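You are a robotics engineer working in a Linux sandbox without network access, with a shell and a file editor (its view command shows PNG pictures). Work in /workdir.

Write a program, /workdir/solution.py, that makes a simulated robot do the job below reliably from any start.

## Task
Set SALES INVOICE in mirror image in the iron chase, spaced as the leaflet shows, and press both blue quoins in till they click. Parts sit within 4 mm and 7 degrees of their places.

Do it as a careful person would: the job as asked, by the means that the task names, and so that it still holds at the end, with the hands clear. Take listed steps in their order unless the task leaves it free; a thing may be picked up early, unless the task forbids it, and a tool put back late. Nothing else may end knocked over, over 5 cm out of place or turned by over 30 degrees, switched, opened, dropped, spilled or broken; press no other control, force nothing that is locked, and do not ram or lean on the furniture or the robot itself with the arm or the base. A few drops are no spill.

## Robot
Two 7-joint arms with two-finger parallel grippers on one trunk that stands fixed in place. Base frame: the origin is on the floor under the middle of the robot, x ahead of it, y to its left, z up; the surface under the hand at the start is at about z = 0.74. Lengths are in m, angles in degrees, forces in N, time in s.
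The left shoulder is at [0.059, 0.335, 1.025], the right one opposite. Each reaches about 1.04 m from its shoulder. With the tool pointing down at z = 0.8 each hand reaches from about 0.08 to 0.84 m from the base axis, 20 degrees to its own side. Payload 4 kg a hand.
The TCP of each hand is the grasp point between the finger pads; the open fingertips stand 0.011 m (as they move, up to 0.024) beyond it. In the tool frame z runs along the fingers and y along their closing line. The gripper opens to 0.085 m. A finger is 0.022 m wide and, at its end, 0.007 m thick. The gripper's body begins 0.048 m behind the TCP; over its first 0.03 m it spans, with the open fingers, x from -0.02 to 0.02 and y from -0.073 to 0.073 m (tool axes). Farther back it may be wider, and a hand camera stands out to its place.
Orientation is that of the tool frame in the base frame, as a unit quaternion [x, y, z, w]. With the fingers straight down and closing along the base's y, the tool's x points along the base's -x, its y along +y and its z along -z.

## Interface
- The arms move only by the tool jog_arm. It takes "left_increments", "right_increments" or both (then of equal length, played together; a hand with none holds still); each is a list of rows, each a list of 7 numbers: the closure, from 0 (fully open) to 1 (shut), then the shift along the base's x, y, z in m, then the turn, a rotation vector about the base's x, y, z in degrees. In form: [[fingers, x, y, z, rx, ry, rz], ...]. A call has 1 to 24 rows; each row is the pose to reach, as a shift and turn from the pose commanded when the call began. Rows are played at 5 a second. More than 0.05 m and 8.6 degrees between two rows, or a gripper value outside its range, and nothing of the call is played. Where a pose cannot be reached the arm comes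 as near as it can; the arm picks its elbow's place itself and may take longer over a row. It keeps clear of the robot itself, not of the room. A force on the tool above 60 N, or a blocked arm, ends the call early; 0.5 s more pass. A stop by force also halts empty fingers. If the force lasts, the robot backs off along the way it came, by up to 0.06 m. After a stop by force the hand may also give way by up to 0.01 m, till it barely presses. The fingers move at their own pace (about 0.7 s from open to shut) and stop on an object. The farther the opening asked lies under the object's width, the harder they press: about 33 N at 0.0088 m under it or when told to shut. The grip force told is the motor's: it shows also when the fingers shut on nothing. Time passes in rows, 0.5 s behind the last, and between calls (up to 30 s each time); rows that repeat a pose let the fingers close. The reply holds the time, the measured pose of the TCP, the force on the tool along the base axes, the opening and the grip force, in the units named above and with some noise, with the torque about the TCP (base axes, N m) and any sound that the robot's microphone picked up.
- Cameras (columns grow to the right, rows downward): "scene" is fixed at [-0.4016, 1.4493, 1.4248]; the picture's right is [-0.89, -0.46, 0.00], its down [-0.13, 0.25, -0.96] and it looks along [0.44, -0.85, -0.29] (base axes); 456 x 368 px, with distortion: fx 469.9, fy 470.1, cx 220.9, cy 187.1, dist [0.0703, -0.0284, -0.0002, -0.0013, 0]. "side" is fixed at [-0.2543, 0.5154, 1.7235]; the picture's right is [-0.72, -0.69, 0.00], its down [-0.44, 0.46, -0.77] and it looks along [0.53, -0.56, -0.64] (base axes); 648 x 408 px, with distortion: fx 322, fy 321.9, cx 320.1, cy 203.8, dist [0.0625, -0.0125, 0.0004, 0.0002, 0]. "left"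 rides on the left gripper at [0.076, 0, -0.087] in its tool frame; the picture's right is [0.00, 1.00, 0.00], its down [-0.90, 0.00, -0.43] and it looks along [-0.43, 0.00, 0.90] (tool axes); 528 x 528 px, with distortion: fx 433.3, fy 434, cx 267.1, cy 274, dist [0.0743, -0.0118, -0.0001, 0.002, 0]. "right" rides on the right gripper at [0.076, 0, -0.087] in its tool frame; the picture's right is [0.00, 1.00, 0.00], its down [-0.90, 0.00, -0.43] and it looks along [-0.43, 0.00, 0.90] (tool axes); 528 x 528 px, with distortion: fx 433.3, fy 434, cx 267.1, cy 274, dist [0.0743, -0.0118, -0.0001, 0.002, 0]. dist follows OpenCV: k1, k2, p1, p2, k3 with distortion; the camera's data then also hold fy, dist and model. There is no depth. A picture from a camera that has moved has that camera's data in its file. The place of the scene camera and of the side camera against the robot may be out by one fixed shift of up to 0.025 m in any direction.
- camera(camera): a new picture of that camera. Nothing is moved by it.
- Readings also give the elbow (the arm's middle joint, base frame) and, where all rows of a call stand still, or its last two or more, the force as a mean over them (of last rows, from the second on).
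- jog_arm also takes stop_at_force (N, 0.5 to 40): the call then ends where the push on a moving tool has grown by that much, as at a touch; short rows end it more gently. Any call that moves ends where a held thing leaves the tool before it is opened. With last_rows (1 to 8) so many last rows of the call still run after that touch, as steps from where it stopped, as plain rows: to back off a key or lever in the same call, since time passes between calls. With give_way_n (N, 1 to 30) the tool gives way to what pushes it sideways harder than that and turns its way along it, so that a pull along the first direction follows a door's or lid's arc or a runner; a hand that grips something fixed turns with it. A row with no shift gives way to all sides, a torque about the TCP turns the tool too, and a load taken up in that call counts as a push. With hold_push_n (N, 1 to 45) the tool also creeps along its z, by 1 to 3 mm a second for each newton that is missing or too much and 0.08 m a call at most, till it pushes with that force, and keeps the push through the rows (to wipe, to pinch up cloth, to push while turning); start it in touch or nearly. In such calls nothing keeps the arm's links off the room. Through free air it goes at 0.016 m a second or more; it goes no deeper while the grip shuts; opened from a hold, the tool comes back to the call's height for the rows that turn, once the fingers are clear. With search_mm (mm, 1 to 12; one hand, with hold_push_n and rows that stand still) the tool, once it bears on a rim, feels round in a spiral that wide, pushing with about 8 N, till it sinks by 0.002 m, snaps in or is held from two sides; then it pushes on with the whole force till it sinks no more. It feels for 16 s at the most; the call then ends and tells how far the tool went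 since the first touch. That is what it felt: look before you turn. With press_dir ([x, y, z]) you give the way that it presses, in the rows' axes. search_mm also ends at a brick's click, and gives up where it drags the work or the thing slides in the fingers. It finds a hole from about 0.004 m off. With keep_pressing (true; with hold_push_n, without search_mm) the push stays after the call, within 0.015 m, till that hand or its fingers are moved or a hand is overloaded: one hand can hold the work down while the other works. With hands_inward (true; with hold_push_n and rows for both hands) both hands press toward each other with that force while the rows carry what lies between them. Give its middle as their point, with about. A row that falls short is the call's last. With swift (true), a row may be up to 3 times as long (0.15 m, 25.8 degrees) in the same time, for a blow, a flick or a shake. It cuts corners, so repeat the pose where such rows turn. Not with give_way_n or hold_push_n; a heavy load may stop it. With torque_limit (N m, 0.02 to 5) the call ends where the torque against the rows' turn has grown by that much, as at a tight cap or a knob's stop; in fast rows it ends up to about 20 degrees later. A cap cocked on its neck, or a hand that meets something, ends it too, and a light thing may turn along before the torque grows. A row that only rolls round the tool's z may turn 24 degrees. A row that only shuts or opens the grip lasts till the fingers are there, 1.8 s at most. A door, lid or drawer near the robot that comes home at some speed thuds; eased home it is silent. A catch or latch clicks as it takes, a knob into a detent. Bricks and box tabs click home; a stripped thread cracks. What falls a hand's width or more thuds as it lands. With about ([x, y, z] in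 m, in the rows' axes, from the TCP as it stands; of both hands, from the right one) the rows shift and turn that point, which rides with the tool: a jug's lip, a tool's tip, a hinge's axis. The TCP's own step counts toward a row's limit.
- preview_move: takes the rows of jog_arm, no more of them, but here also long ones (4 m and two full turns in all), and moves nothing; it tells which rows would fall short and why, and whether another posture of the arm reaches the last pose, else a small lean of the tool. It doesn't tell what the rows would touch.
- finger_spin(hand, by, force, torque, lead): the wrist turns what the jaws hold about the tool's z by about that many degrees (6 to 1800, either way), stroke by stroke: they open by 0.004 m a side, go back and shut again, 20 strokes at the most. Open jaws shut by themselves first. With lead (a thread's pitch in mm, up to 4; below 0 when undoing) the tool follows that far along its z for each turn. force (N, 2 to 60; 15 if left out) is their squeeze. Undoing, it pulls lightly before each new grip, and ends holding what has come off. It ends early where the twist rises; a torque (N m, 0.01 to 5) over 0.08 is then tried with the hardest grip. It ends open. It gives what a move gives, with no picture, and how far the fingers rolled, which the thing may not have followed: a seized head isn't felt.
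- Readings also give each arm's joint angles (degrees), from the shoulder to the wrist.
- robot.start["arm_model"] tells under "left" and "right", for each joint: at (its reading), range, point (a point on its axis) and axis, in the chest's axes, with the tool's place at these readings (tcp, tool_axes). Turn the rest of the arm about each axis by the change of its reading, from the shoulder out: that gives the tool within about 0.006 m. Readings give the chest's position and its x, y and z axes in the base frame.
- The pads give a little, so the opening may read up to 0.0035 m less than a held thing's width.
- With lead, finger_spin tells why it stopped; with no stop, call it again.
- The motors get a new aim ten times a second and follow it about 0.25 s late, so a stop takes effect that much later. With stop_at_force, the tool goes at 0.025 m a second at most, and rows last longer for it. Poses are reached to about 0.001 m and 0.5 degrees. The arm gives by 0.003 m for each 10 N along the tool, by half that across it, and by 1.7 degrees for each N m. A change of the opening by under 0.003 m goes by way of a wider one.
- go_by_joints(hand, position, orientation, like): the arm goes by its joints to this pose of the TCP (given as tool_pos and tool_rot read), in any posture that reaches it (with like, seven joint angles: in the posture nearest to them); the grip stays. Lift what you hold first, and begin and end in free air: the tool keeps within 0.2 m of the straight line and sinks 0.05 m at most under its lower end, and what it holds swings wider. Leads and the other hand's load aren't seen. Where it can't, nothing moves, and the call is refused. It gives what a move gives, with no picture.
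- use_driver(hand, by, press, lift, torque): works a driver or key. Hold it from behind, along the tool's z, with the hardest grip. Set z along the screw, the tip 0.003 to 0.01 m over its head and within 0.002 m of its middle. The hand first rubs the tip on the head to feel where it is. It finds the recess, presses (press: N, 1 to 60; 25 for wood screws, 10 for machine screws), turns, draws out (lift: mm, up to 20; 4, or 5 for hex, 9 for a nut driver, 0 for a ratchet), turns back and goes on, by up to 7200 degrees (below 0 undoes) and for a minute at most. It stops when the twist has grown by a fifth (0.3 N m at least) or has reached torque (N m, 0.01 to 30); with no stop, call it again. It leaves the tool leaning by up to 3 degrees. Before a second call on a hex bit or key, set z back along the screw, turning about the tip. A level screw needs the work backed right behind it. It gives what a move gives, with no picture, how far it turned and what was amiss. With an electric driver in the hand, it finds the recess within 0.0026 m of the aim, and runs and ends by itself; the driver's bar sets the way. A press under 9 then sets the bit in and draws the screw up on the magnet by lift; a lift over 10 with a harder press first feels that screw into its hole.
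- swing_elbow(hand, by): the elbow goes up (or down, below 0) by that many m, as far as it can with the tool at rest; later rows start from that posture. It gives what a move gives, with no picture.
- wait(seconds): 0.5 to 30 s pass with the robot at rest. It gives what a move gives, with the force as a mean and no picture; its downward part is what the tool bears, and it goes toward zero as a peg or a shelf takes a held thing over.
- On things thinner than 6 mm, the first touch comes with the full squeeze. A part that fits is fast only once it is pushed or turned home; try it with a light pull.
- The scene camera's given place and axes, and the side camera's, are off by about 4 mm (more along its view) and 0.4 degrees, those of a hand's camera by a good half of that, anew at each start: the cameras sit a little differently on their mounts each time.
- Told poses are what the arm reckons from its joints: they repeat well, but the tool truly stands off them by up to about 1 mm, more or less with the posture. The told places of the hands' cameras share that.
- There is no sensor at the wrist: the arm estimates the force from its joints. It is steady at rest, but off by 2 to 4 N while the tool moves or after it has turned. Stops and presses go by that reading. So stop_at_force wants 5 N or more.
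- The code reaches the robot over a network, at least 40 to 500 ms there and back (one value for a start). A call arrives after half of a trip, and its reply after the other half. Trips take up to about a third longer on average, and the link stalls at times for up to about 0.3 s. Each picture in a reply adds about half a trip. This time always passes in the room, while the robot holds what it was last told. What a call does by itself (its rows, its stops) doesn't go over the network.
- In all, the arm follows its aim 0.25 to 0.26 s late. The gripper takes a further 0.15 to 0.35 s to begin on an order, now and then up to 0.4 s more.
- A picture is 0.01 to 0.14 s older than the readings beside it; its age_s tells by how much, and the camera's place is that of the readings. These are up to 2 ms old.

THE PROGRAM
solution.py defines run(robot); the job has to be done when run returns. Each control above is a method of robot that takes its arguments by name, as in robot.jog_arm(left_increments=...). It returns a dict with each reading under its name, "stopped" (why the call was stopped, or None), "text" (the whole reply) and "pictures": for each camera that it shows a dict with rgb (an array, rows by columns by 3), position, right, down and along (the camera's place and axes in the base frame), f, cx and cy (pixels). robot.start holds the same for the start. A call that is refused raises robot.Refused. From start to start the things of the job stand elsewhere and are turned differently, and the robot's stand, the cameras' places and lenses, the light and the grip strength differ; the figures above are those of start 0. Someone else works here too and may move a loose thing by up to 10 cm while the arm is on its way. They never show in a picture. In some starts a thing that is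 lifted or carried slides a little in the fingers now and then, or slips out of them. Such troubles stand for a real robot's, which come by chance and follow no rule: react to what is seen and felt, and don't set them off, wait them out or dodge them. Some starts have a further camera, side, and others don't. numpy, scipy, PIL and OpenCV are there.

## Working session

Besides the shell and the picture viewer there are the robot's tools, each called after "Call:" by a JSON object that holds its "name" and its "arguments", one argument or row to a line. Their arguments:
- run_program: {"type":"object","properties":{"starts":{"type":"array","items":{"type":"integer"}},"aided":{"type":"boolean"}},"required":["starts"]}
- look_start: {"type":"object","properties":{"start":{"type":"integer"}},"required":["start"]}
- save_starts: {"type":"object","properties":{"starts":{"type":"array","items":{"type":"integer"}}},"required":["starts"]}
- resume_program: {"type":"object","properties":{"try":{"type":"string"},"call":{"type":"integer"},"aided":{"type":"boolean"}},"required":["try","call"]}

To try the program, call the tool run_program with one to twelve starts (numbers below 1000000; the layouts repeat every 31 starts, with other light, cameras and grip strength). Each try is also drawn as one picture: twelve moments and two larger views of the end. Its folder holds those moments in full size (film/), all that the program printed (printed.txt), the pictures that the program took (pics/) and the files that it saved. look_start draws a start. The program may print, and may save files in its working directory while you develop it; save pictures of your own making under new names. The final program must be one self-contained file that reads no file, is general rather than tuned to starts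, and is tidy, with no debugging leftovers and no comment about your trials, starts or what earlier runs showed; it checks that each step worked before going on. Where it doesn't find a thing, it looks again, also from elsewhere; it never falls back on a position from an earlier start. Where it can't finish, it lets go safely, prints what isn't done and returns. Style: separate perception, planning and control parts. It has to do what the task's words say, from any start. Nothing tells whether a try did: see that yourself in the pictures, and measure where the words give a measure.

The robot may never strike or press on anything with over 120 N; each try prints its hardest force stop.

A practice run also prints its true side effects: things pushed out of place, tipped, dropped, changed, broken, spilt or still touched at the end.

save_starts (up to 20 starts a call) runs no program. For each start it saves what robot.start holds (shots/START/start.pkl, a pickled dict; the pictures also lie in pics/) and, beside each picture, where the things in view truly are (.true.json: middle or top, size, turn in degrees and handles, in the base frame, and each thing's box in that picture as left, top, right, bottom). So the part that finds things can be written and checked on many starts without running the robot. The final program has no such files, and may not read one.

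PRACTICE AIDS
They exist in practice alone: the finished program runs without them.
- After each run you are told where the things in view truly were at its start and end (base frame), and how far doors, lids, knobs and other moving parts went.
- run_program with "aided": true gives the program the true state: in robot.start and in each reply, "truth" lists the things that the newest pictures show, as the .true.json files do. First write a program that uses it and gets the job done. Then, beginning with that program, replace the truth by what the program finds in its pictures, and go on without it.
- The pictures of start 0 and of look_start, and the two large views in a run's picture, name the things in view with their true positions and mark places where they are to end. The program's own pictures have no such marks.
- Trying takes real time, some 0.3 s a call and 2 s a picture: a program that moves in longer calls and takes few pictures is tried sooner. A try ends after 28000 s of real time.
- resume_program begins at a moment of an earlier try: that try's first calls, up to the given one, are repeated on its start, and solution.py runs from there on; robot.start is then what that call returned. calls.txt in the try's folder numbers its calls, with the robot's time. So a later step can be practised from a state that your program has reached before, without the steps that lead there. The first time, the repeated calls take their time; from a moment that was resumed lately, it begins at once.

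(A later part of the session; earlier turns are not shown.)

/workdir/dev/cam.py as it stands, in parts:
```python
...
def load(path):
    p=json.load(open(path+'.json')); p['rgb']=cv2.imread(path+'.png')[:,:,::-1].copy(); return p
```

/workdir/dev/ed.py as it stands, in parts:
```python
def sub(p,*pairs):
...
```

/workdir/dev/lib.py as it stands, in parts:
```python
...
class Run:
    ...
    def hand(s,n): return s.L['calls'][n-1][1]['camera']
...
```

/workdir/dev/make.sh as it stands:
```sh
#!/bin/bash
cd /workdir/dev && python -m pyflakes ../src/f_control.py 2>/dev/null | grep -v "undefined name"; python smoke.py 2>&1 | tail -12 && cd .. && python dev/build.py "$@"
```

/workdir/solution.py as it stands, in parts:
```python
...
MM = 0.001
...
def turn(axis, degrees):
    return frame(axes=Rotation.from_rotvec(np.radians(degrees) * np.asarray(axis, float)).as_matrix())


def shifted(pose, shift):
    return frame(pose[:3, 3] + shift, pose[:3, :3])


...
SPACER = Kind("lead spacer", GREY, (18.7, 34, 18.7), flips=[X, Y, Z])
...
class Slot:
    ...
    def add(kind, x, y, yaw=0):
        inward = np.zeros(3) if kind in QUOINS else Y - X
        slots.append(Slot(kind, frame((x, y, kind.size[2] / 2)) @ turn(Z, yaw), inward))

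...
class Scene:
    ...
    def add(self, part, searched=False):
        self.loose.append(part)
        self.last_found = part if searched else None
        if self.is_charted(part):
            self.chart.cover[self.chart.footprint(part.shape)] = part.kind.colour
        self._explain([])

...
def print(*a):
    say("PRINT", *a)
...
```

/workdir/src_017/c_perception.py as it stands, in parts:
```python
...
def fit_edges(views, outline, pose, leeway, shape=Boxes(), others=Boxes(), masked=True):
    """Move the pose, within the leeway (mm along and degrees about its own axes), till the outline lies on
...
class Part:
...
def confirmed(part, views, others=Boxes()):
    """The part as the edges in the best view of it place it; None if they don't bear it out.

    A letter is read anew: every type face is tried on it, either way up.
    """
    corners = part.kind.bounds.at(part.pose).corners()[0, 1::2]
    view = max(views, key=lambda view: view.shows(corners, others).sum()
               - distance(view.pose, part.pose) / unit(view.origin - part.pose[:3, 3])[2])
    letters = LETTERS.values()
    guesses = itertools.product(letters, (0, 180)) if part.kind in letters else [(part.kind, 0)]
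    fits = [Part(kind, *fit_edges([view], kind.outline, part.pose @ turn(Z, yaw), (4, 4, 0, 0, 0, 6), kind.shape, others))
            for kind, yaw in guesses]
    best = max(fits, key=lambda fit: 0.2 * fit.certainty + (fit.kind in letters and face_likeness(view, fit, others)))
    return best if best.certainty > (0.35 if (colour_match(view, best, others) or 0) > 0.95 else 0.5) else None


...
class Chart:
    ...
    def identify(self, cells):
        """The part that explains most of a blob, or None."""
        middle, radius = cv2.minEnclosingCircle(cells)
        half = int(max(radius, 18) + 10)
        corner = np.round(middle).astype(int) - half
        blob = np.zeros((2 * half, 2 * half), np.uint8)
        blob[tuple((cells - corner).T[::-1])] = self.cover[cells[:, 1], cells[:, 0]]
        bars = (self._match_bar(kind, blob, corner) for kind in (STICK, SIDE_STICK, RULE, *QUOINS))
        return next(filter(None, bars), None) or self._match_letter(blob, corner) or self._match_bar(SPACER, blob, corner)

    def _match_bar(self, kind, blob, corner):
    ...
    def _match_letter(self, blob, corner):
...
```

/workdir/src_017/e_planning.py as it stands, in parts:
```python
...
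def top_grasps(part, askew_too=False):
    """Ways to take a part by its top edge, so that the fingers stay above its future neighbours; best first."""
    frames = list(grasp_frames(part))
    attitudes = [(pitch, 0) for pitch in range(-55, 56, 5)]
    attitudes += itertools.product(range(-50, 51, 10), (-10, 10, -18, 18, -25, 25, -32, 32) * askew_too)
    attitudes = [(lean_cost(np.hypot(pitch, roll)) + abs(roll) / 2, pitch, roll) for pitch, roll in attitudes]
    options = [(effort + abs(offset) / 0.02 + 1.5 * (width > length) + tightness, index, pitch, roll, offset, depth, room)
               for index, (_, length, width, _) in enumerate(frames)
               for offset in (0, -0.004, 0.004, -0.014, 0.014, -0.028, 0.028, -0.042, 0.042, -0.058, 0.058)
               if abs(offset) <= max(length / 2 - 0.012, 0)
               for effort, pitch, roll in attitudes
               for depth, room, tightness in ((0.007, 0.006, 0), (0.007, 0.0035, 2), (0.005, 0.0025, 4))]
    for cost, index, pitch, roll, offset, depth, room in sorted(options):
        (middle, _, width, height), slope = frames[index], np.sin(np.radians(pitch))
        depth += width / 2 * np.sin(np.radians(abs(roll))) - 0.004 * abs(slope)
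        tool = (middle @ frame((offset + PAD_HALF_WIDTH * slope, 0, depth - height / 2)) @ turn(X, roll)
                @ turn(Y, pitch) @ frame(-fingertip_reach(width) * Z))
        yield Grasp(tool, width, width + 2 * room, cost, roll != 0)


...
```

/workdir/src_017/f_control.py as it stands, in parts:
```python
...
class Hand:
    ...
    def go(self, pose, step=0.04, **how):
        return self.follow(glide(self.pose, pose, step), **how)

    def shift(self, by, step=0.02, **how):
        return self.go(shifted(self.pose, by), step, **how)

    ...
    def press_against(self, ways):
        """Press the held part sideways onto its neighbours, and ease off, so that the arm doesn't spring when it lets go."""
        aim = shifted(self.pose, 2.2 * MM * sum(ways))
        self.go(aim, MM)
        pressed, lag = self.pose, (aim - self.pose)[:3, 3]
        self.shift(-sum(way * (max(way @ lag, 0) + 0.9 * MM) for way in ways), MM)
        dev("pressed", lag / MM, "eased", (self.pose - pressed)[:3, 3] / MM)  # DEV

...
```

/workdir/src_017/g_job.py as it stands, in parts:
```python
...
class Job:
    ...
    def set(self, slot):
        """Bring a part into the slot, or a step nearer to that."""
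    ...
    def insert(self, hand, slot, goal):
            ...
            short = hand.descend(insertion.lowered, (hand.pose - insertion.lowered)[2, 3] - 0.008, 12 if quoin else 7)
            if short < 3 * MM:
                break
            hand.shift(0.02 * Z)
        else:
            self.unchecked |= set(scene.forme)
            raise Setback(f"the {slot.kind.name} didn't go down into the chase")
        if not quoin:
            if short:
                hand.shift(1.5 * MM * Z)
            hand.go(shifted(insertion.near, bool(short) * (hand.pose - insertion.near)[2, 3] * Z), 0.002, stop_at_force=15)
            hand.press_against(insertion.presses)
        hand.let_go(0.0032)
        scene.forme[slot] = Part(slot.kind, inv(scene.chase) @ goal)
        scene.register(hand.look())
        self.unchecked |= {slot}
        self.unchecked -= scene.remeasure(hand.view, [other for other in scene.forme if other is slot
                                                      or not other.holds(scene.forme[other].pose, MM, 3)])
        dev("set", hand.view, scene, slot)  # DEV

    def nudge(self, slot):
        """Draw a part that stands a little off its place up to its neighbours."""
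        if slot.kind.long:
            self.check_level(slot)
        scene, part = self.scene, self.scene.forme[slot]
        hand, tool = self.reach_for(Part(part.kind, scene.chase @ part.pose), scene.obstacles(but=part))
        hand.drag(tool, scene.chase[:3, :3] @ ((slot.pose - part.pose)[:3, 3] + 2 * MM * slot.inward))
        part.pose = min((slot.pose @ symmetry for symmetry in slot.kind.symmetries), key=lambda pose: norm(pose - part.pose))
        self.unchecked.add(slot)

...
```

```bash
cd /workdir/dev; cat ed.py; python - <<'EOF'
from ed import sub
sub('/workdir/src/c_perception.py',
('''    fits = [Part(kind, *fit_edges([view], kind.outline, part.pose @ turn(Z, yaw), (4, 4, 0, 0, 0, 6), kind.shape, others))
            for kind, yaw in guesses]
''','''    leeway = (4, 4, 0, 0, 0, 6)
    fits = [Part(kind, *fit_edges([view], kind.outline, part.pose @ turn(Z, yaw), leeway, kind.shape, others))
            for kind, yaw in guesses]
'''),
('''        return next(filter(None, bars), None) or self._match_letter(blob, corner) or self._match_bar(SPACER, blob, corner)
''','''        return (next(filter(None, bars), None) or self._match_letter(blob, corner)
                or self._match_bar(SPACER, blob, corner))
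'''))
sub('/workdir/src/e_planning.py',
('''    options = [(effort + abs(offset) / 0.02 + 1.5 * (width > length) + tightness, index, pitch, roll, offset, depth, room)
''','''    options = [(effort + abs(offset) / 0.02 + 1.5 * (width > length) + tight, index, pitch, roll, offset, depth, room)
'''),
('''for depth, room, tightness in''','''for depth, room, tight in'''))
sub('/workdir/src/f_control.py',
('''        """Press the held part sideways onto its neighbours, and ease off, so that the arm doesn't spring when it lets go."""
''','''        """Press the held part sideways onto its neighbours; ease off, so that the arm doesn't spring on letting go."""
'''))
sub('/workdir/src/g_job.py',
('''            if short:
                hand.shift(1.5 * MM * Z)
            hand.go(shifted(insertion.near, bool(short) * (hand.pose - insertion.near)[2, 3] * Z), 0.002, stop_at_force=15)
''','''            near = insertion.near
            if short:
                hand.shift(1.5 * MM * Z)
                near = shifted(near, (hand.pose - near)[2, 3] * Z)
            hand.go(near, 0.002, stop_at_force=15)
'''),
('''        part.pose = min((slot.pose @ symmetry for symmetry in slot.kind.symmetries), key=lambda pose: norm(pose - part.pose))
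''','''        part.pose = min(slot.pose @ slot.kind.symmetries, key=lambda pose: norm(pose - part.pose))
'''))
EOF
cd /workdir; dev/make.sh final; awk 'length>120{print FILENAME":"FNR": "length}' solution.py; grep -n "dev(\|DEV\|debug\|open(\|pickle\|truth" solution.py
python - <<'EOF'
import ast,collections,re
src=open('/workdir/solution.py').read()
t=ast.parse(src)
words=collections.Counter(re.findall(r'[A-Za-z_]\w*',src))
defs=set()
for n in ast.walk(t):
    if isinstance(n,(ast.FunctionDef,ast.ClassDef)): defs.add(n.name)
    elif isinstance(n,ast.Name) and isinstance(n.ctx,ast.Store): defs.add(n.id)
    elif isinstance(n,ast.Attribute) and isinstance(n.ctx,ast.Store): defs.add(n.attr)
    elif isinstance(n,ast.arg): defs.add(n.arg)
    elif isinstance(n,ast.alias): defs.add((n.asname or n.name))
print([d for d in defs if words[d]==1])
# unused locals / args per function
for f in ast.walk(t):
    if isinstance(f,ast.FunctionDef):
        st={n.id for n in ast.walk(f) if isinstance(n,ast.Name) and isinstance(n.ctx,ast.Store)}|{a.arg for a in f.args.args}
        ld={n.id for n in ast.walk(f) if isinstance(n,ast.Name) and isinstance(n.ctx,ast.Load)}
        u=st-ld-{'_','self','cls'}
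        if u: print(f.name,u)
# attributes stored but never loaded
st={n.attr for n in ast.walk(t) if isinstance(n,ast.Attribute) and isinstance(n.ctx,ast.Store)}
ld={n.attr for n in ast.walk(t) if isinstance(n,ast.Attribute) and isinstance(n.ctx,ast.Load)}
print(st-ld)
import builtins
allst=defs|set(dir(builtins))
print({n.id for n in ast.walk(t) if isinstance(n,ast.Name) and isinstance(n.ctx,ast.Load)}-allst)
L=src.split('\n')
for i,l in enumerate(L):
    if (l.startswith(('def ','class ','@')) or (l.startswith('# ====') and not L[i-1].startswith('#'))) and not L[i-1].startswith(('@','#')) and not (L[i-1]=='' and L[i-2]=='' and L[i-3]!=''): print(i+1,l[:50])
EOF
```

```text
def sub(p,*pairs):
    s=open(p).read()
    for a,b in pairs:
        if isinstance(a,tuple):
            i=s.index(a[0]); j=s.index(a[1],i) if a[1] else len(s); s=s[:i]+b+s[j:]
        else:
            assert a in s,(p,a); s=s.replace(a,b)
    open(p,'w').write(s)
smoke ok
1795 lines
['__add__', 'run', '__getitem__', '__len__']
press_against {'pressed'}
set()
{'refusal', 'setback', 'trouble'}
17 # ================================================
349 def log_chroma(rgb):
1286 class Setback(Exception):
1462 class Job:
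```

```bash
cd /workdir/dev; python - <<'EOF'
from ed import sub
sub('/workdir/src/f_control.py',
('''        pressed, lag = self.pose, (aim - self.pose)[:3, 3]
''','''        lag = (aim - self.pose)[:3, 3]
        pressed = self.pose  # DEV
'''))
EOF
cd /workdir; dev/make.sh final; ls shots | tr '\n' ' '; ls shots/0 shots/0/pics; python - <<'EOF'
import json,glob
for d in sorted(glob.glob('/workdir/shots/*')):
    for f in glob.glob(d+'/**/*scene.true.json',recursive=True)[:1]:
        j=json.load(open(f))
        if d.endswith('/0'): print(str(j)[:900])
EOF
ls runs | sed 's/.*start//' | sort -n | uniq | tr '\n' ' '
```

```text
smoke ok
1795 lines
0 1 10 11 12 13 14 15 16 17 18 19 2 3 4 5 6 7 8 9 shots/0:
pics
start.pkl

shots/0/pics:
000_left.json
000_left.png
000_left.true.json
000_right.json
000_right.png
000_right.true.json
000_scene.json
000_scene.png
000_scene.true.json
000_side.json
000_side.png
000_side.true.json
{'time_s': 0.0, 'things': [{'name': 'letter s block', 'centre': [0.459, -0.003, 0.752], 'size': [0.022, 0.034, 0.023], 'yaw': -19.0, 'tilt': 0, 'foot_top_z': [0.74, 0.763], 'box': [192, 228, 202, 236]}, {'name': 'letter a block', 'centre': [0.563, 0.29, 0.752], 'size': [0.027, 0.034, 0.023], 'yaw': 67.0, 'tilt': 0, 'foot_top_z': [0.74, 0.763], 'box': [121, 251, 134, 261]}, {'name': 'letter l block', 'centre': [0.64, 0.314, 0.752], 'size': [0.018, 0.034, 0.023], 'yaw': -2.0, 'tilt': 0, 'foot_top_z': [0.74, 0.763], 'box': [99, 249, 111, 260]}, {'name': 'letter e block', 'centre': [0.434, 0.31, 0.752], 'size': [0.02, 0.034, 0.023], 'yaw': -89.0, 'tilt': 0, 'foot_top_z': [0.74, 0.763], 'box': [149, 260, 162, 271]}, {'name': 'letter s block', 'centre': [0.481, 0.063, 0.752], 'size': [0.022, 0.034, 0.023], 'yaw': 85.0, 'tilt': 0, 'foot_top_z': [0.74, 0.763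], 'box': [177, 233, 189, 241]}, {'nam
0 1 2 3 4 5 6 7 8 9 10 11 12 13 14 15 16 17 18 19 34 35 38 39 41 42 44 45 47 48 49 
```

Call:
{"name": "run_program", "arguments": {
  "starts": [20,21,22,23,24],
  "aided": false
}}

```text
start 20: the program ran to its end; ended at 787 s after 441 calls; force stops 0; side effects: none; picture: runs/018_start20/film.png
truly, at the start (base frame, m): letter s block middle [0.575, 0.073, 0.752], turned 164.0 degrees; letter a block middle [0.633, 0.077, 0.752], turned -11.0 degrees; letter l block middle [0.812, 0.35, 0.752], turned -61.0 degrees; letter e block middle [0.539, 0.218, 0.752], turned 165.0 degrees; letter s block middle [0.536, 0.326, 0.752], turned -12.0 degrees; letter i block middle [0.728, 0.135, 0.752], turned -127.0 degrees; letter n block middle [0.378, 0.049, 0.752], turned 127.0 degrees; letter v block middle [0.58, 0.136, 0.752], turned -119.0 degrees; letter o block middle [0.825, 0.201, 0.752], turned 120.0 degrees; letter i block middle [0.721, 0.331, 0.752], turned -78.0 degrees; letter c block middle [0.452, -0.04, 0.752], turned 60.0 degrees; letter e block middle [0.313, 0.118, 0.752], turned -108.0 degrees; lead spacer middle [0.467, -0.403, 0.749], turned -170.0 degrees; lead spacer middle [0.849, -0.41, 0.749], turned -129.0 degrees; long spacing stick middle [0.696, -0.417, 0.749], turned -27.0 degrees; long spacing stick middle [0.722, -0.53, 0.749], turned -1.0 degrees
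truly, at the end (base frame, m): letter s block middle [0.682, -0.067, 0.764], turned -90.0 degrees; letter a block middle [0.682, -0.131, 0.764], turned -90.0 degrees; letter l block middle [0.682, -0.107, 0.764], turned -90.0 degrees; letter e block middle [0.682, -0.088, 0.764], turned -90.0 degrees; letter s block middle [0.682, -0.156, 0.764], turned -90.0 degrees; letter i block middle [0.635, -0.087, 0.764], turned -90.0 degrees; letter n block middle [0.635, -0.157, 0.764], turned -90.0 degrees; letter v block middle [0.635, -0.13, 0.764], turned -90.0 degrees; letter o block middle [0.635, -0.105, 0.764], turned 90.0 degrees; letter i block middle [0.634, -0.178, 0.764], turned -90.0 degrees; letter c block middle [0.635, -0.069, 0.764], turned -90.0 degrees; letter e block middle [0.635, -0.047, 0.764], turned -90.0 degrees; lead spacer middle [0.682, -0.047, 0.761], turned 90.0 degrees; lead spacer middle [0.682, -0.177, 0.761], turned -90.0 degrees; long spacing stick middle [0.608, -0.112, 0.761], turned -90.0 degrees; long spacing stick middle [0.707, -0.112, 0.761], turned -90.0 degrees
Setback: the letter N slipped out of the fingers
Setback: the red side stick slipped out of the fingers

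start 21: the program ran to its end; ended at 1651 s after 790 calls; force stops 0; side effects: none; picture: runs/018_start21/film.png
truly, at the start (base frame, m): letter s block middle [0.474, 0.105, 0.752], turned -161.0 degrees; letter a block middle [0.666, 0.162, 0.752], turned 48.0 degrees; letter l block middle [0.481, 0.367, 0.752], turned -142.0 degrees; letter e block middle [0.667, 0.393, 0.752], turned 70.0 degrees; letter s block middle [0.569, 0.164, 0.752], turned 71.0 degrees; letter i block middle [0.657, 0.219, 0.752], turned -86.0 degrees; letter n block middle [0.462, 0.003, 0.752], turned -60.0 degrees; letter v block middle [0.815, 0.268, 0.752], turned 41.0 degrees; letter o block middle [0.826, 0.356, 0.752], turned 158.0 degrees; letter i block middle [0.761, 0.163, 0.752], turned -137.0 degrees; letter c block middle [0.763, 0.24, 0.752], turned 5.0 degrees; letter e block middle [0.511, -0.076, 0.752], turned 6.0 degrees; lead spacer middle [0.602, -0.199, 0.749], turned 72.0 degrees; lead spacer middle [0.53, -0.212, 0.749], turned -129.0 degrees; long spacing stick middle [0.58, -0.323, 0.749], turned -72.0 degrees; long spacing stick middle [0.694, -0.433, 0.749], turned 172.0 degrees
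truly, at the end (base frame, m): letter s block middle [0.682, -0.054, 0.764], turned -90.0 degrees; letter a block middle [0.682, -0.03, 0.764], turned -90.0 degrees; letter l block middle [0.682, -0.007, 0.764], turned -90.0 degrees; letter e block middle [0.635, 0.053, 0.764], turned -90.0 degrees; letter s block middle [0.682, 0.033, 0.764], turned -90.0 degrees; letter i block middle [0.635, 0.013, 0.764], turned 90.0 degrees; letter n block middle [0.635, -0.057, 0.764], turned -90.0 degrees; letter v block middle [0.635, -0.03, 0.764], turned -90.0 degrees; letter o block middle [0.634, -0.005, 0.764], turned 90.0 degrees; letter i block middle [0.635, -0.078, 0.764], turned -90.0 degrees; letter c block middle [0.635, 0.031, 0.764], turned -90.0 degrees; letter e block middle [0.682, 0.012, 0.764], turned -90.0 degrees; lead spacer middle [0.682, 0.053, 0.761], turned 90.0 degrees; lead spacer middle [0.682, -0.075, 0.761], turned 90.0 degrees; long spacing stick middle [0.707, -0.012, 0.761], turned 90.0 degrees; long spacing stick middle [0.608, -0.012, 0.761], turned 91.0 degrees
Setback: the lead spacer slipped out of the fingers
Setback: the short quoin slipped out of the fingers
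Setback: the short quoin slipped out of the fingers
Setback: the short quoin didn't go down into the chase
Setback: the short quoin didn't go down into the chase
Setback: the short quoin didn't go down into the chase
Setback: the short quoin didn't go down into the chase
Setback: the short quoin didn't go down into the chase
Setback: the short quoin didn't go down into the chase
Setback: the short quoin didn't go down into the chase
Setback: the short quoin slipped out of the fingers
Setback: the short quoin slipped out of the fingers

start 22: the program ran to its end; ended at 1080 s after 550 calls; force stops 0; side effects: none; picture: runs/018_start22/film.png
truly, at the start (base frame, m): letter s block middle [0.493, 0.229, 0.752], turned -156.0 degrees; letter a block middle [0.542, 0.347, 0.752], turned -104.0 degrees; letter l block middle [0.571, 0.199, 0.752], turned -18.0 degrees; letter e block middle [0.64, 0.279, 0.752], turned 164.0 degrees; letter s block middle [0.426, 0.217, 0.752], turned -33.0 degrees; letter i block middle [0.726, 0.277, 0.752], turned 47.0 degrees; letter n block middle [0.783, 0.101, 0.752], turned 84.0 degrees; letter v block middle [0.631, 0.06, 0.752], turned -124.0 degrees; letter o block middle [0.536, 0.089, 0.752], turned 50.0 degrees; letter i block middle [0.645, 0.162, 0.752], turned 163.0 degrees; letter c block middle [0.849, 0.21, 0.752], turned 121.0 degrees; letter e block middle [0.716, 0.105, 0.752], turned -35.0 degrees; lead spacer middle [0.501, -0.118, 0.749], turned 18.0 degrees; lead spacer middle [0.652, -0.586, 0.749], turned 52.0 degrees; long spacing stick middle [0.588, -0.433, 0.749], turned -123.0 degrees; long spacing stick middle [0.721, -0.441, 0.749], turned -87.0 degrees
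truly, at the end (base frame, m): letter s block middle [0.732, -0.155, 0.764], turned -90.0 degrees; letter a block middle [0.732, -0.13, 0.764], turned -90.0 degrees; letter l block middle [0.732, -0.107, 0.764], turned -90.0 degrees; letter e block middle [0.685, -0.047, 0.764], turned -90.0 degrees; letter s block middle [0.732, -0.067, 0.764], turned -90.0 degrees; letter i block middle [0.685, -0.087, 0.764], turned 90.0 degrees; letter n block middle [0.684, -0.157, 0.764], turned -90.0 degrees; letter v block middle [0.685, -0.13, 0.764], turned -90.0 degrees; letter o block middle [0.685, -0.105, 0.764], turned 90.0 degrees; letter i block middle [0.684, -0.178, 0.764], turned 90.0 degrees; letter c block middle [0.685, -0.069, 0.764], turned -90.0 degrees; letter e block middle [0.732, -0.088, 0.764], turned -90.0 degrees; lead spacer middle [0.732, -0.047, 0.761], turned -90.0 degrees; lead spacer middle [0.732, -0.176, 0.761], turned -90.0 degrees; long spacing stick middle [0.757, -0.112, 0.761], turned 90.0 degrees; long spacing stick middle [0.659, -0.112, 0.761], turned -90.0 degrees
Setback: the short quoin didn't go down into the chase
Setback: the short quoin slipped out of the fingers
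Setback: the short quoin didn't go down into the chase
Setback: the short quoin didn't go down into the chase

start 23: the program ran to its end; ended at 1234 s after 664 calls; force stops 0; side effects: none; picture: runs/018_start23/film.png
truly, at the start (base frame, m): letter s block middle [0.653, 0.004, 0.752], turned 60.0 degrees; letter a block middle [0.423, 0.131, 0.752], turned 163.0 degrees; letter l block middle [0.55, -0.121, 0.752], turned 72.0 degrees; letter e block middle [0.514, 0.285, 0.752], turned 133.0 degrees; letter s block middle [0.57, -0.023, 0.752], turned 106.0 degrees; letter i block middle [0.757, 0.09, 0.752], turned -47.0 degrees; letter n block middle [0.433, -0.086, 0.752], turned 83.0 degrees; letter v block middle [0.516, -0.178, 0.752], turned -100.0 degrees; letter o block middle [0.748, 0.164, 0.752], turned -37.0 degrees; letter i block middle [0.789, 0.267, 0.752], turned 95.0 degrees; letter c block middle [0.571, 0.108, 0.752], turned 175.0 degrees; letter e block middle [0.811, 0.033, 0.752], turned -41.0 degrees; lead spacer middle [0.544, -0.242, 0.749], turned 61.0 degrees; lead spacer middle [0.793, -0.458, 0.749], turned 67.0 degrees; long spacing stick middle [0.577, -0.449, 0.749], turned -61.0 degrees; long spacing stick middle [0.786, -0.654, 0.749], turned 69.0 degrees
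truly, at the end (base frame, m): letter s block middle [0.732, -0.117, 0.764], turned -90.0 degrees; letter a block middle [0.732, -0.18, 0.764], turned -90.0 degrees; letter l block middle [0.732, -0.157, 0.764], turned -90.0 degrees; letter e block middle [0.685, -0.097, 0.764], turned -90.0 degrees; letter s block middle [0.732, -0.204, 0.764], turned -90.0 degrees; letter i block middle [0.684, -0.228, 0.764], turned -90.0 degrees; letter n block middle [0.684, -0.207, 0.764], turned -90.0 degrees; letter v block middle [0.684, -0.18, 0.764], turned -90.0 degrees; letter o block middle [0.685, -0.155, 0.764], turned -90.0 degrees; letter i block middle [0.685, -0.136, 0.764], turned 90.0 degrees; letter c block middle [0.685, -0.118, 0.764], turned -90.0 degrees; letter e block middle [0.732, -0.138, 0.764], turned -90.0 degrees; lead spacer middle [0.732, -0.096, 0.761], turned -90.0 degrees; lead spacer middle [0.732, -0.225, 0.761], turned 90.0 degrees; long spacing stick middle [0.757, -0.161, 0.761], turned 90.0 degrees; long spacing stick middle [0.658, -0.161, 0.761], turned -90.0 degrees
Setback: the letter C slipped out of the fingers
Setback: the letter N slipped out of the fingers
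Setback: the red side stick doesn't stand in its place
Setback: the letter I doesn't stand in its place
Setback: the letter I didn't go down into the chase
Setback: the letter I didn't go down into the chase
Setback: the letter I didn't go down into the chase
Setback: the short quoin slipped out of the fingers

start 24: the program ran to its end; ended at 1095 s after 544 calls; force stops 0; side effects: none; picture: runs/018_start24/film.png
truly, at the start (base frame, m): letter s block middle [0.526, 0.115, 0.752], turned -35.0 degrees; letter a block middle [0.756, 0.202, 0.752], turned -145.0 degrees; letter l block middle [0.844, 0.229, 0.752], turned 94.0 degrees; letter e block middle [0.452, 0.145, 0.752], turned -153.0 degrees; letter s block middle [0.594, 0.144, 0.752], turned -76.0 degrees; letter i block middle [0.427, 0.213, 0.752], turned 157.0 degrees; letter n block middle [0.39, 0.323, 0.752], turned -55.0 degrees; letter v block middle [0.45, -0.005, 0.752], turned -93.0 degrees; letter o block middle [0.591, 0.298, 0.752], turned -28.0 degrees; letter i block middle [0.373, 0.038, 0.752], turned -132.0 degrees; letter c block middle [0.387, 0.394, 0.752], turned 49.0 degrees; letter e block middle [0.368, 0.185, 0.752], turned -156.0 degrees; lead spacer middle [0.746, -0.295, 0.749], turned 162.0 degrees; lead spacer middle [0.765, -0.354, 0.749], turned -159.0 degrees; long spacing stick middle [0.73, -0.462, 0.749], turned -54.0 degrees; long spacing stick middle [0.462, -0.131, 0.749], turned 47.0 degrees
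truly, at the end (base frame, m): letter s block middle [0.682, -0.017, 0.764], turned -90.0 degrees; letter a block middle [0.682, -0.08, 0.764], turned -90.0 degrees; letter l block middle [0.682, -0.057, 0.764], turned -90.0 degrees; letter e block middle [0.682, -0.038, 0.764], turned -90.0 degrees; letter s block middle [0.682, -0.104, 0.764], turned -90.0 degrees; letter i block middle [0.635, -0.128, 0.764], turned 90.0 degrees; letter n block middle [0.635, -0.107, 0.764], turned -90.0 degrees; letter v block middle [0.635, -0.08, 0.764], turned -90.0 degrees; letter o block middle [0.635, -0.055, 0.764], turned 90.0 degrees; letter i block middle [0.635, -0.036, 0.764], turned 90.0 degrees; letter c block middle [0.635, -0.018, 0.764], turned -90.0 degrees; letter e block middle [0.635, 0.003, 0.764], turned -90.0 degrees; lead spacer middle [0.682, -0.125, 0.761], turned -90.0 degrees; lead spacer middle [0.682, 0.004, 0.761], turned 90.0 degrees; long spacing stick middle [0.707, -0.061, 0.761], turned -90.0 degrees; long spacing stick middle [0.609, -0.061, 0.761], turned -90.0 degrees
Setback: the brass rule slipped out of the fingers
Setback: the brass rule slipped out of the fingers
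Setback: the brass rule slipped out of the fingers
Setback: the long quoin slipped out of the fingers
```

```bash
cd /workdir; cp -r src src_018; cp solution.py solution_018.py; for s in 20 21 22 23 24; do ls runs/018_start$s/pics/*.png | tail -2; done; ls runs/018_start21; cat dev/tile.py; python dev/tile.py view/a.png 3 1 $(for s in 20 21 22 23 24; do ls runs/018_start$s/pics/*.png | tail -1; done); tail -30 runs/018_start21/calls.txt | cut -c1-250
```

```text
runs/018_start20/pics/486_right.png
runs/018_start20/pics/488_right.png
runs/018_start21/pics/846_right.png
runs/018_start21/pics/849_right.png
runs/018_start22/pics/602_right.png
runs/018_start22/pics/604_right.png
runs/018_start23/pics/717_right.png
runs/018_start23/pics/719_right.png
runs/018_start24/pics/595_right.png
runs/018_start24/pics/598_right.png
calls.txt
film
film.png
pics
printed.txt
solution.py
import sys,cv2,numpy as np
out,cols,scale=sys.argv[1],int(sys.argv[2]),float(sys.argv[3])
ims=[cv2.imread(f) for f in sys.argv[4:]]
h,w=ims[0].shape[:2]
ims=[cv2.resize(i,(int(w*scale),int(h*scale)),interpolation=cv2.INTER_CUBIC if scale>1 else cv2.INTER_AREA) for i in ims]
for i,f in zip(ims,sys.argv[4:]): cv2.putText(i,f.split('/')[-1][:-4],(3,12),0,0.45,(0,255,255),1)
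while len(ims)%cols: ims.append(ims[0]*0)
cv2.imwrite(out,np.vstack([np.hstack(ims[i:i+cols]) for i in range(0,len(ims),cols)]))
761 1597.4 s jog_arm
762 1597.8 s camera
763 1604.0 s jog_arm
764 1604.3 s camera
765 1606.7 s jog_arm
766 1609.7 s jog_arm
767 1611.2 s jog_arm
768 1612.9 s jog_arm
769 1613.3 s camera
770 1615.3 s jog_arm
771 1615.7 s camera
772 1617.6 s jog_arm
773 1618.0 s camera
774 1620.0 s jog_arm
775 1620.3 s camera
776 1624.0 s jog_arm
777 1624.5 s camera
778 1626.8 s jog_arm
779 1629.5 s jog_arm
780 1631.0 s jog_arm
781 1632.5 s jog_arm
782 1632.8 s camera
783 1634.7 s jog_arm
784 1635.1 s camera
785 1641.1 s jog_arm
786 1642.2 s jog_arm
787 1642.5 s camera
788 1644.2 s jog_arm
789 1649.8 s jog_arm
790 1650.9 s jog_arm
```

View /workdir/view/a.png

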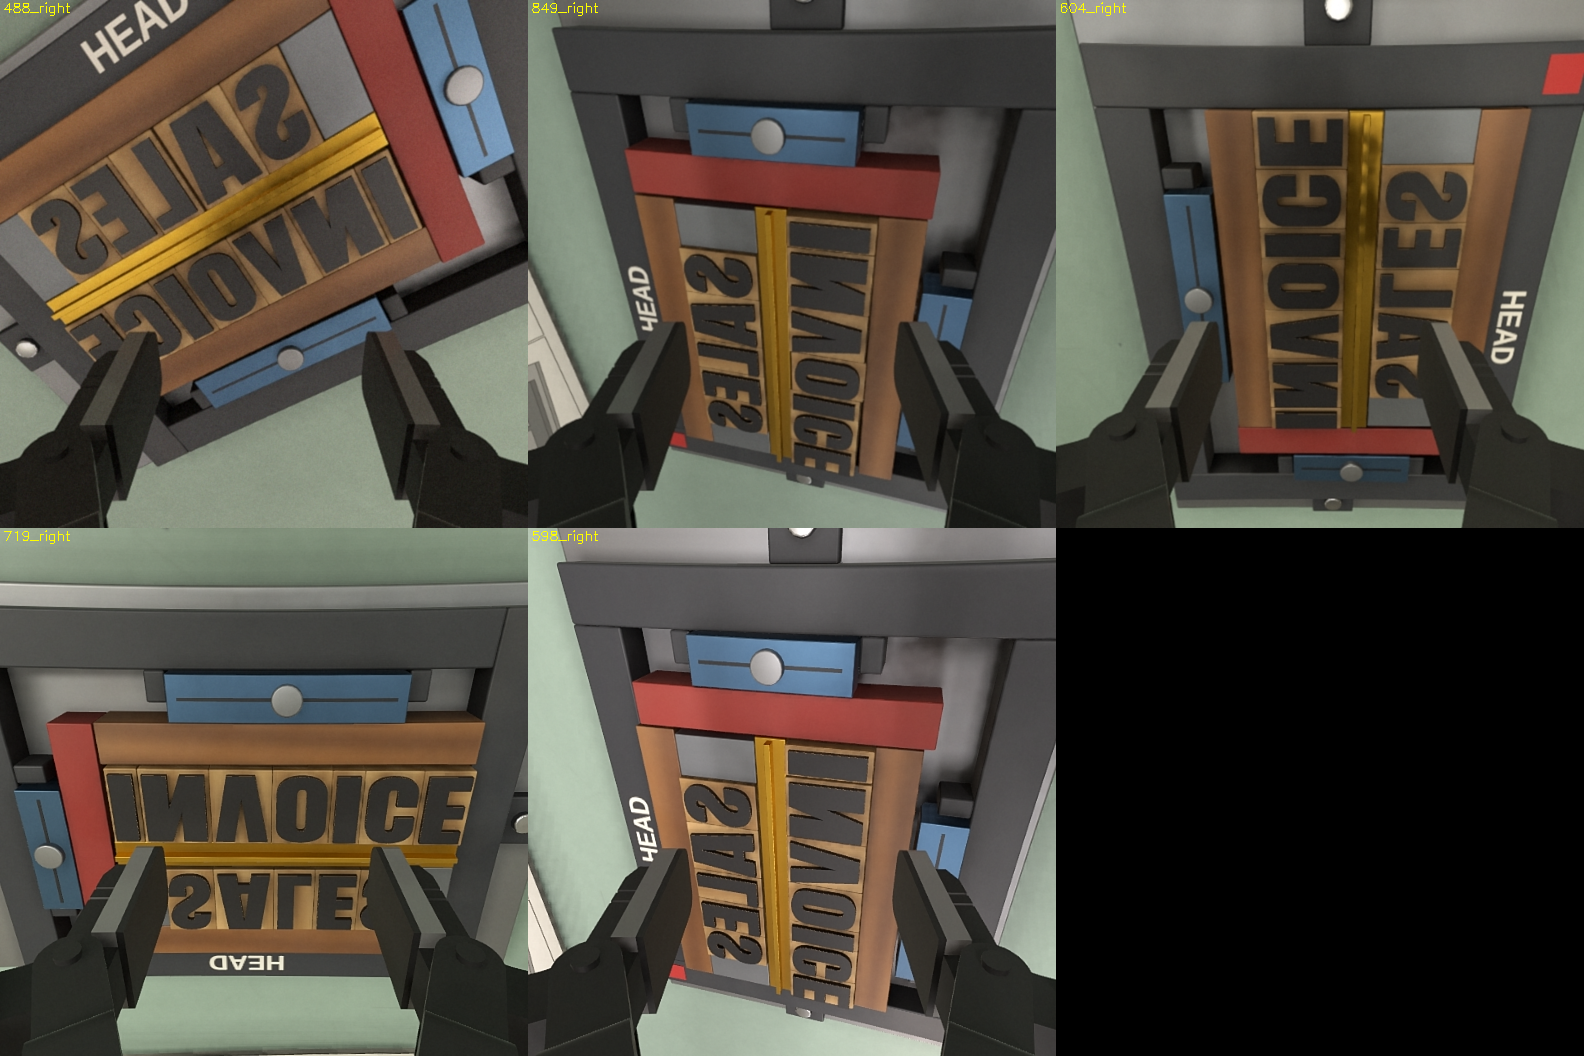

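```bash
cd /workdir; ls runs/018_start21/pics/*.png | wc -l; python dev/tile.py view/a.png 10 0.36 $(ls runs/018_start21/pics/*.png | tail -112 | head -70)
```

```text
205
```

View /workdir/view/a.png

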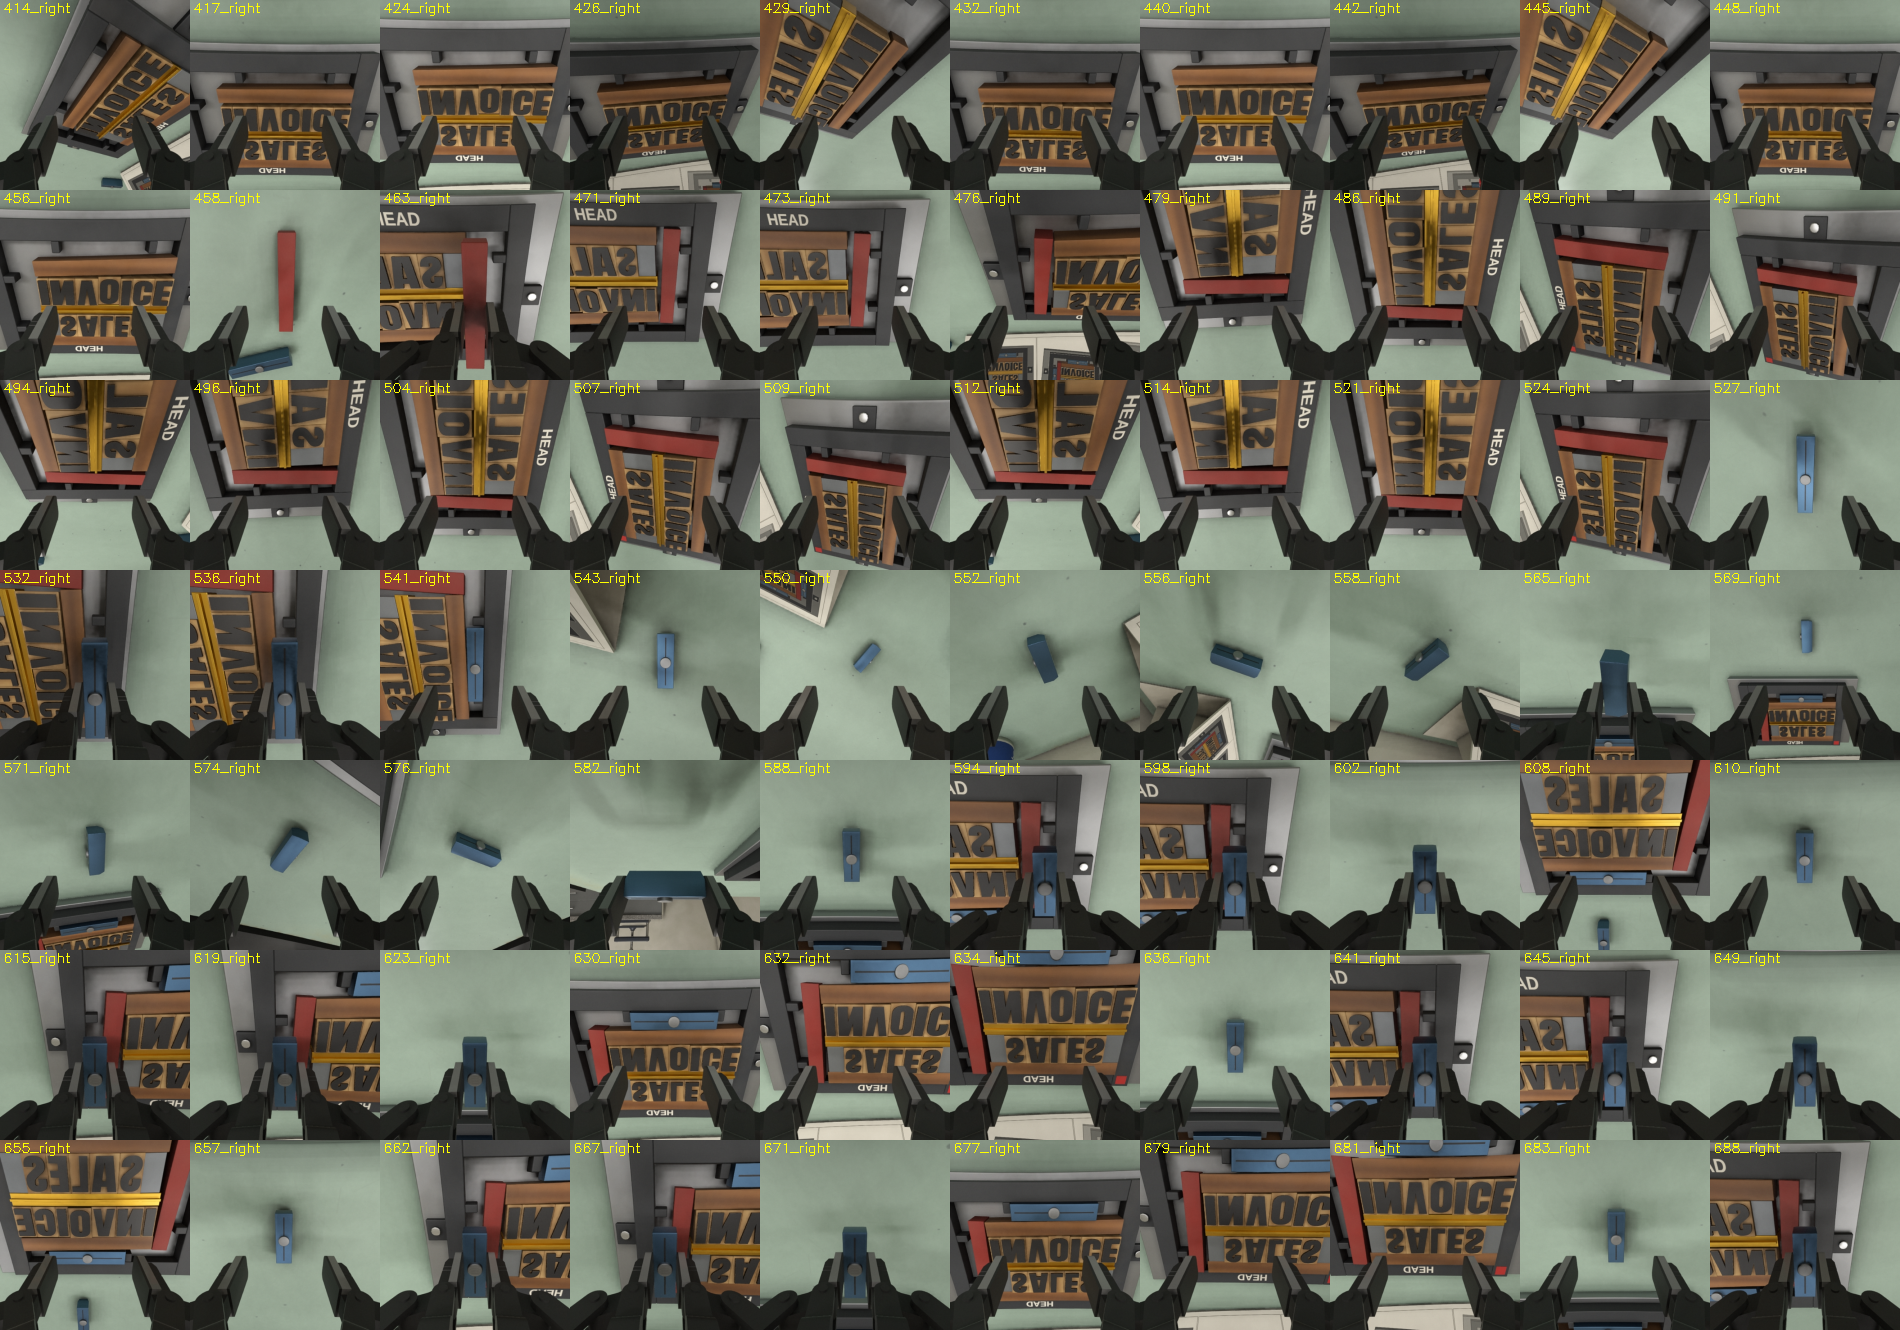

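```bash
cd /workdir; P=runs/018_start21/pics; ls $P/*.png | sed 's/.*\///; s/.png//' | sed -n 60,95p | tr '\n' ' '; python dev/tile.py view/a.png 2 1.6 $P/{424,473,608,632}_right.png
```

```text
240_right 242_right 250_right 252_right 255_right 258_right 265_right 268_left 274_left 282_left 286_left 291_left 300_left 302_left 308_left 317_left 320_right 327_right 330_left 336_left 344_left 346_left 353_left 361_left 363_left 368_left 377_left 379_left 384_left 392_left 396_right 401_right 409_right 411_right 414_right 417_right 
```

View /workdir/view/a.png

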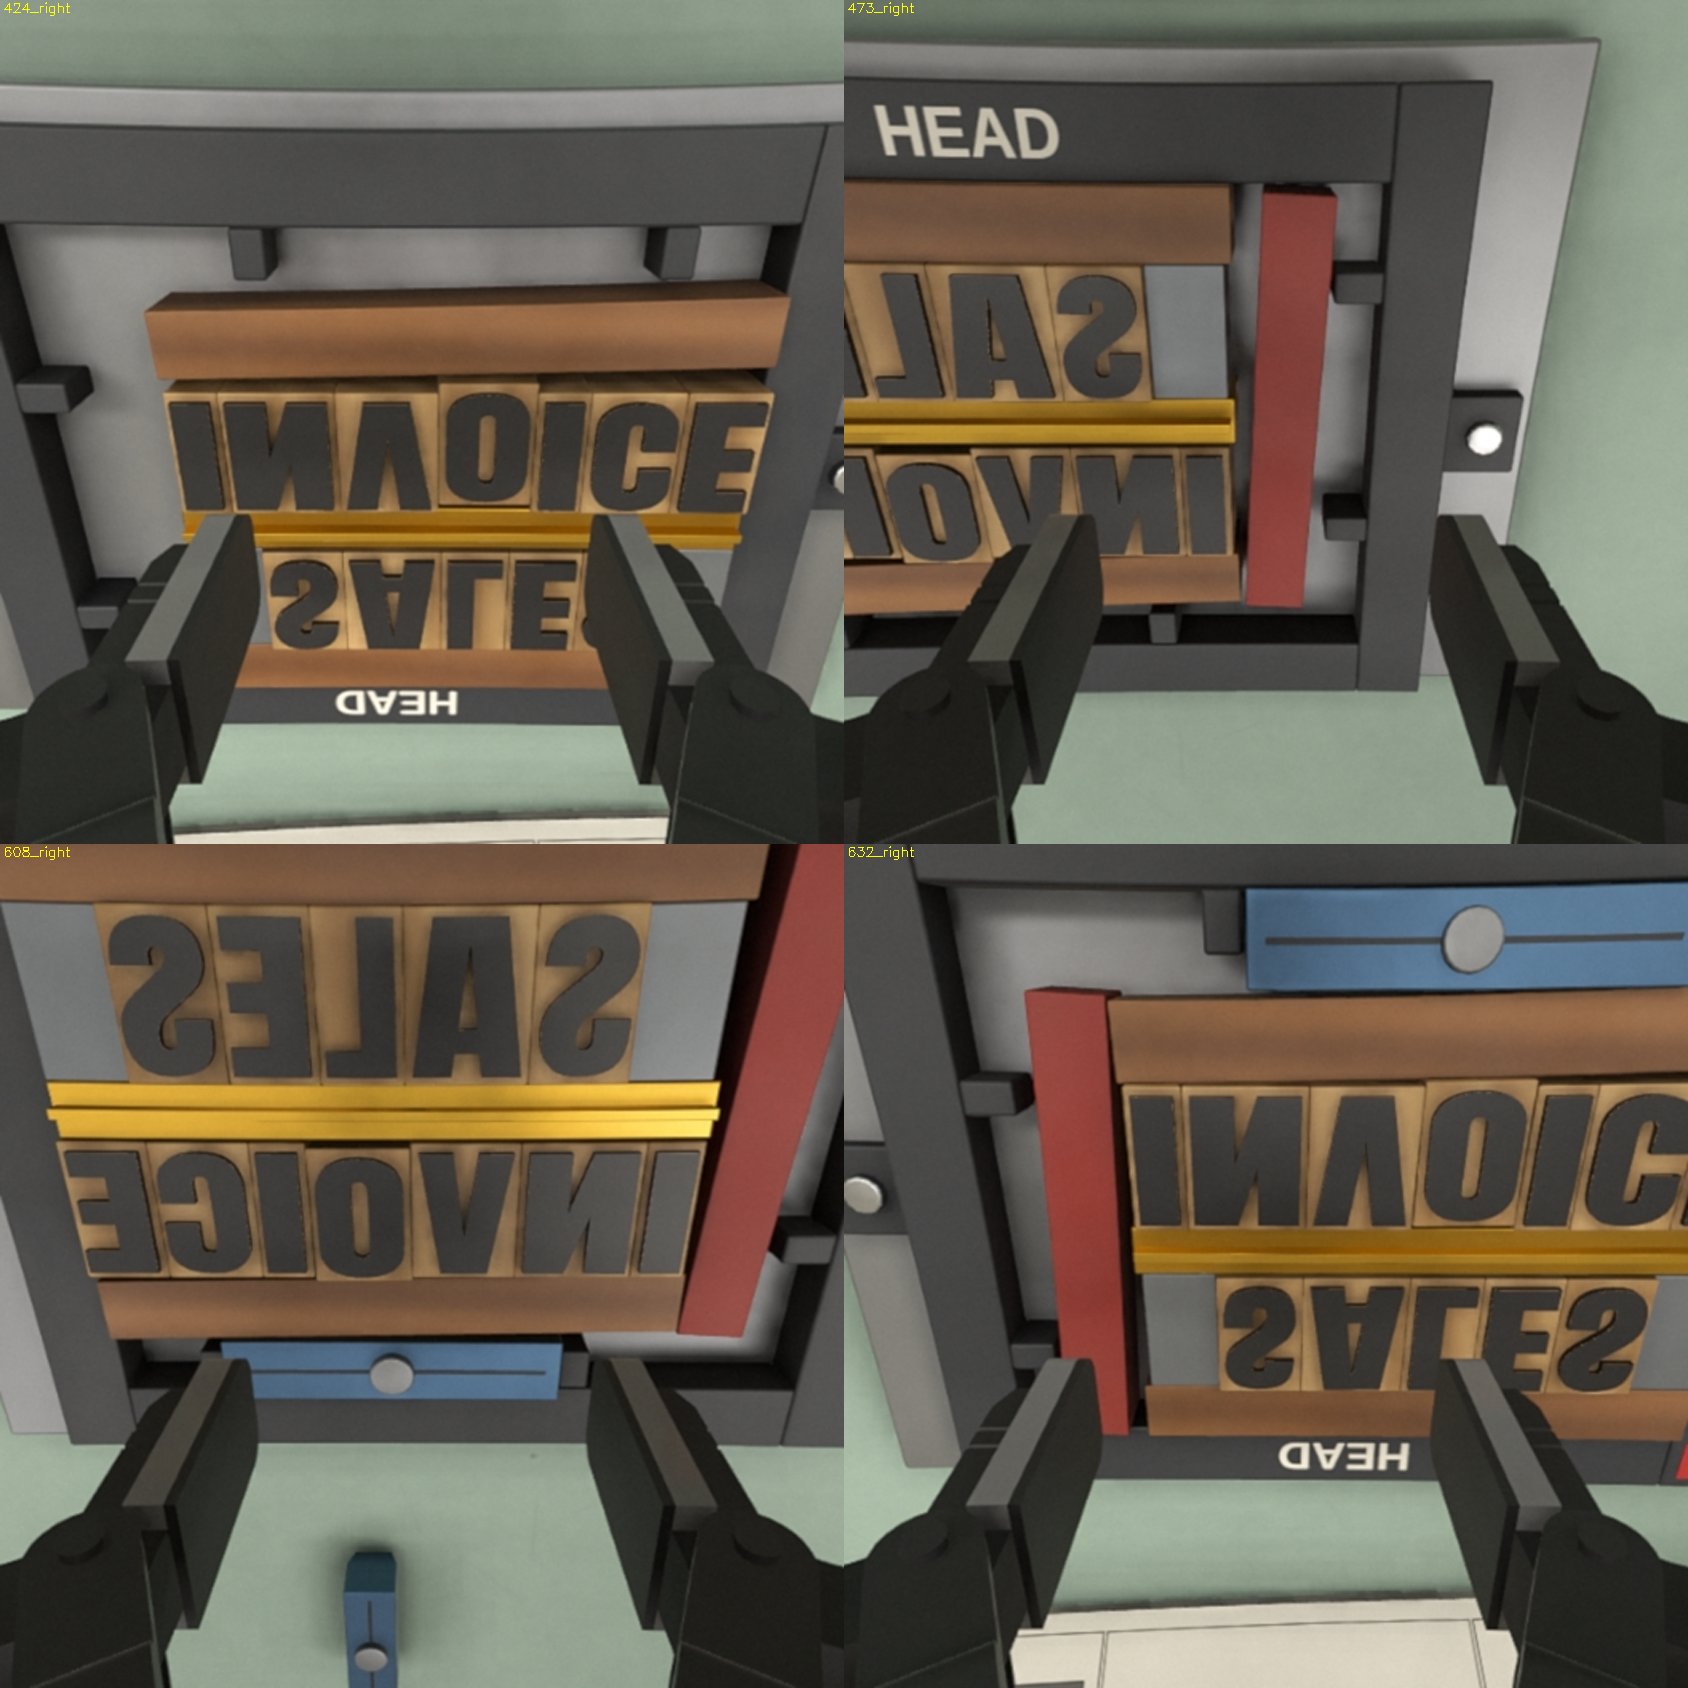

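```bash
cd /workdir; python dev/tile.py view/a.png 8 0.45 $(ls runs/018_start22/pics/*.png | tail -76 | head -48)
```

```text
(no output)
```

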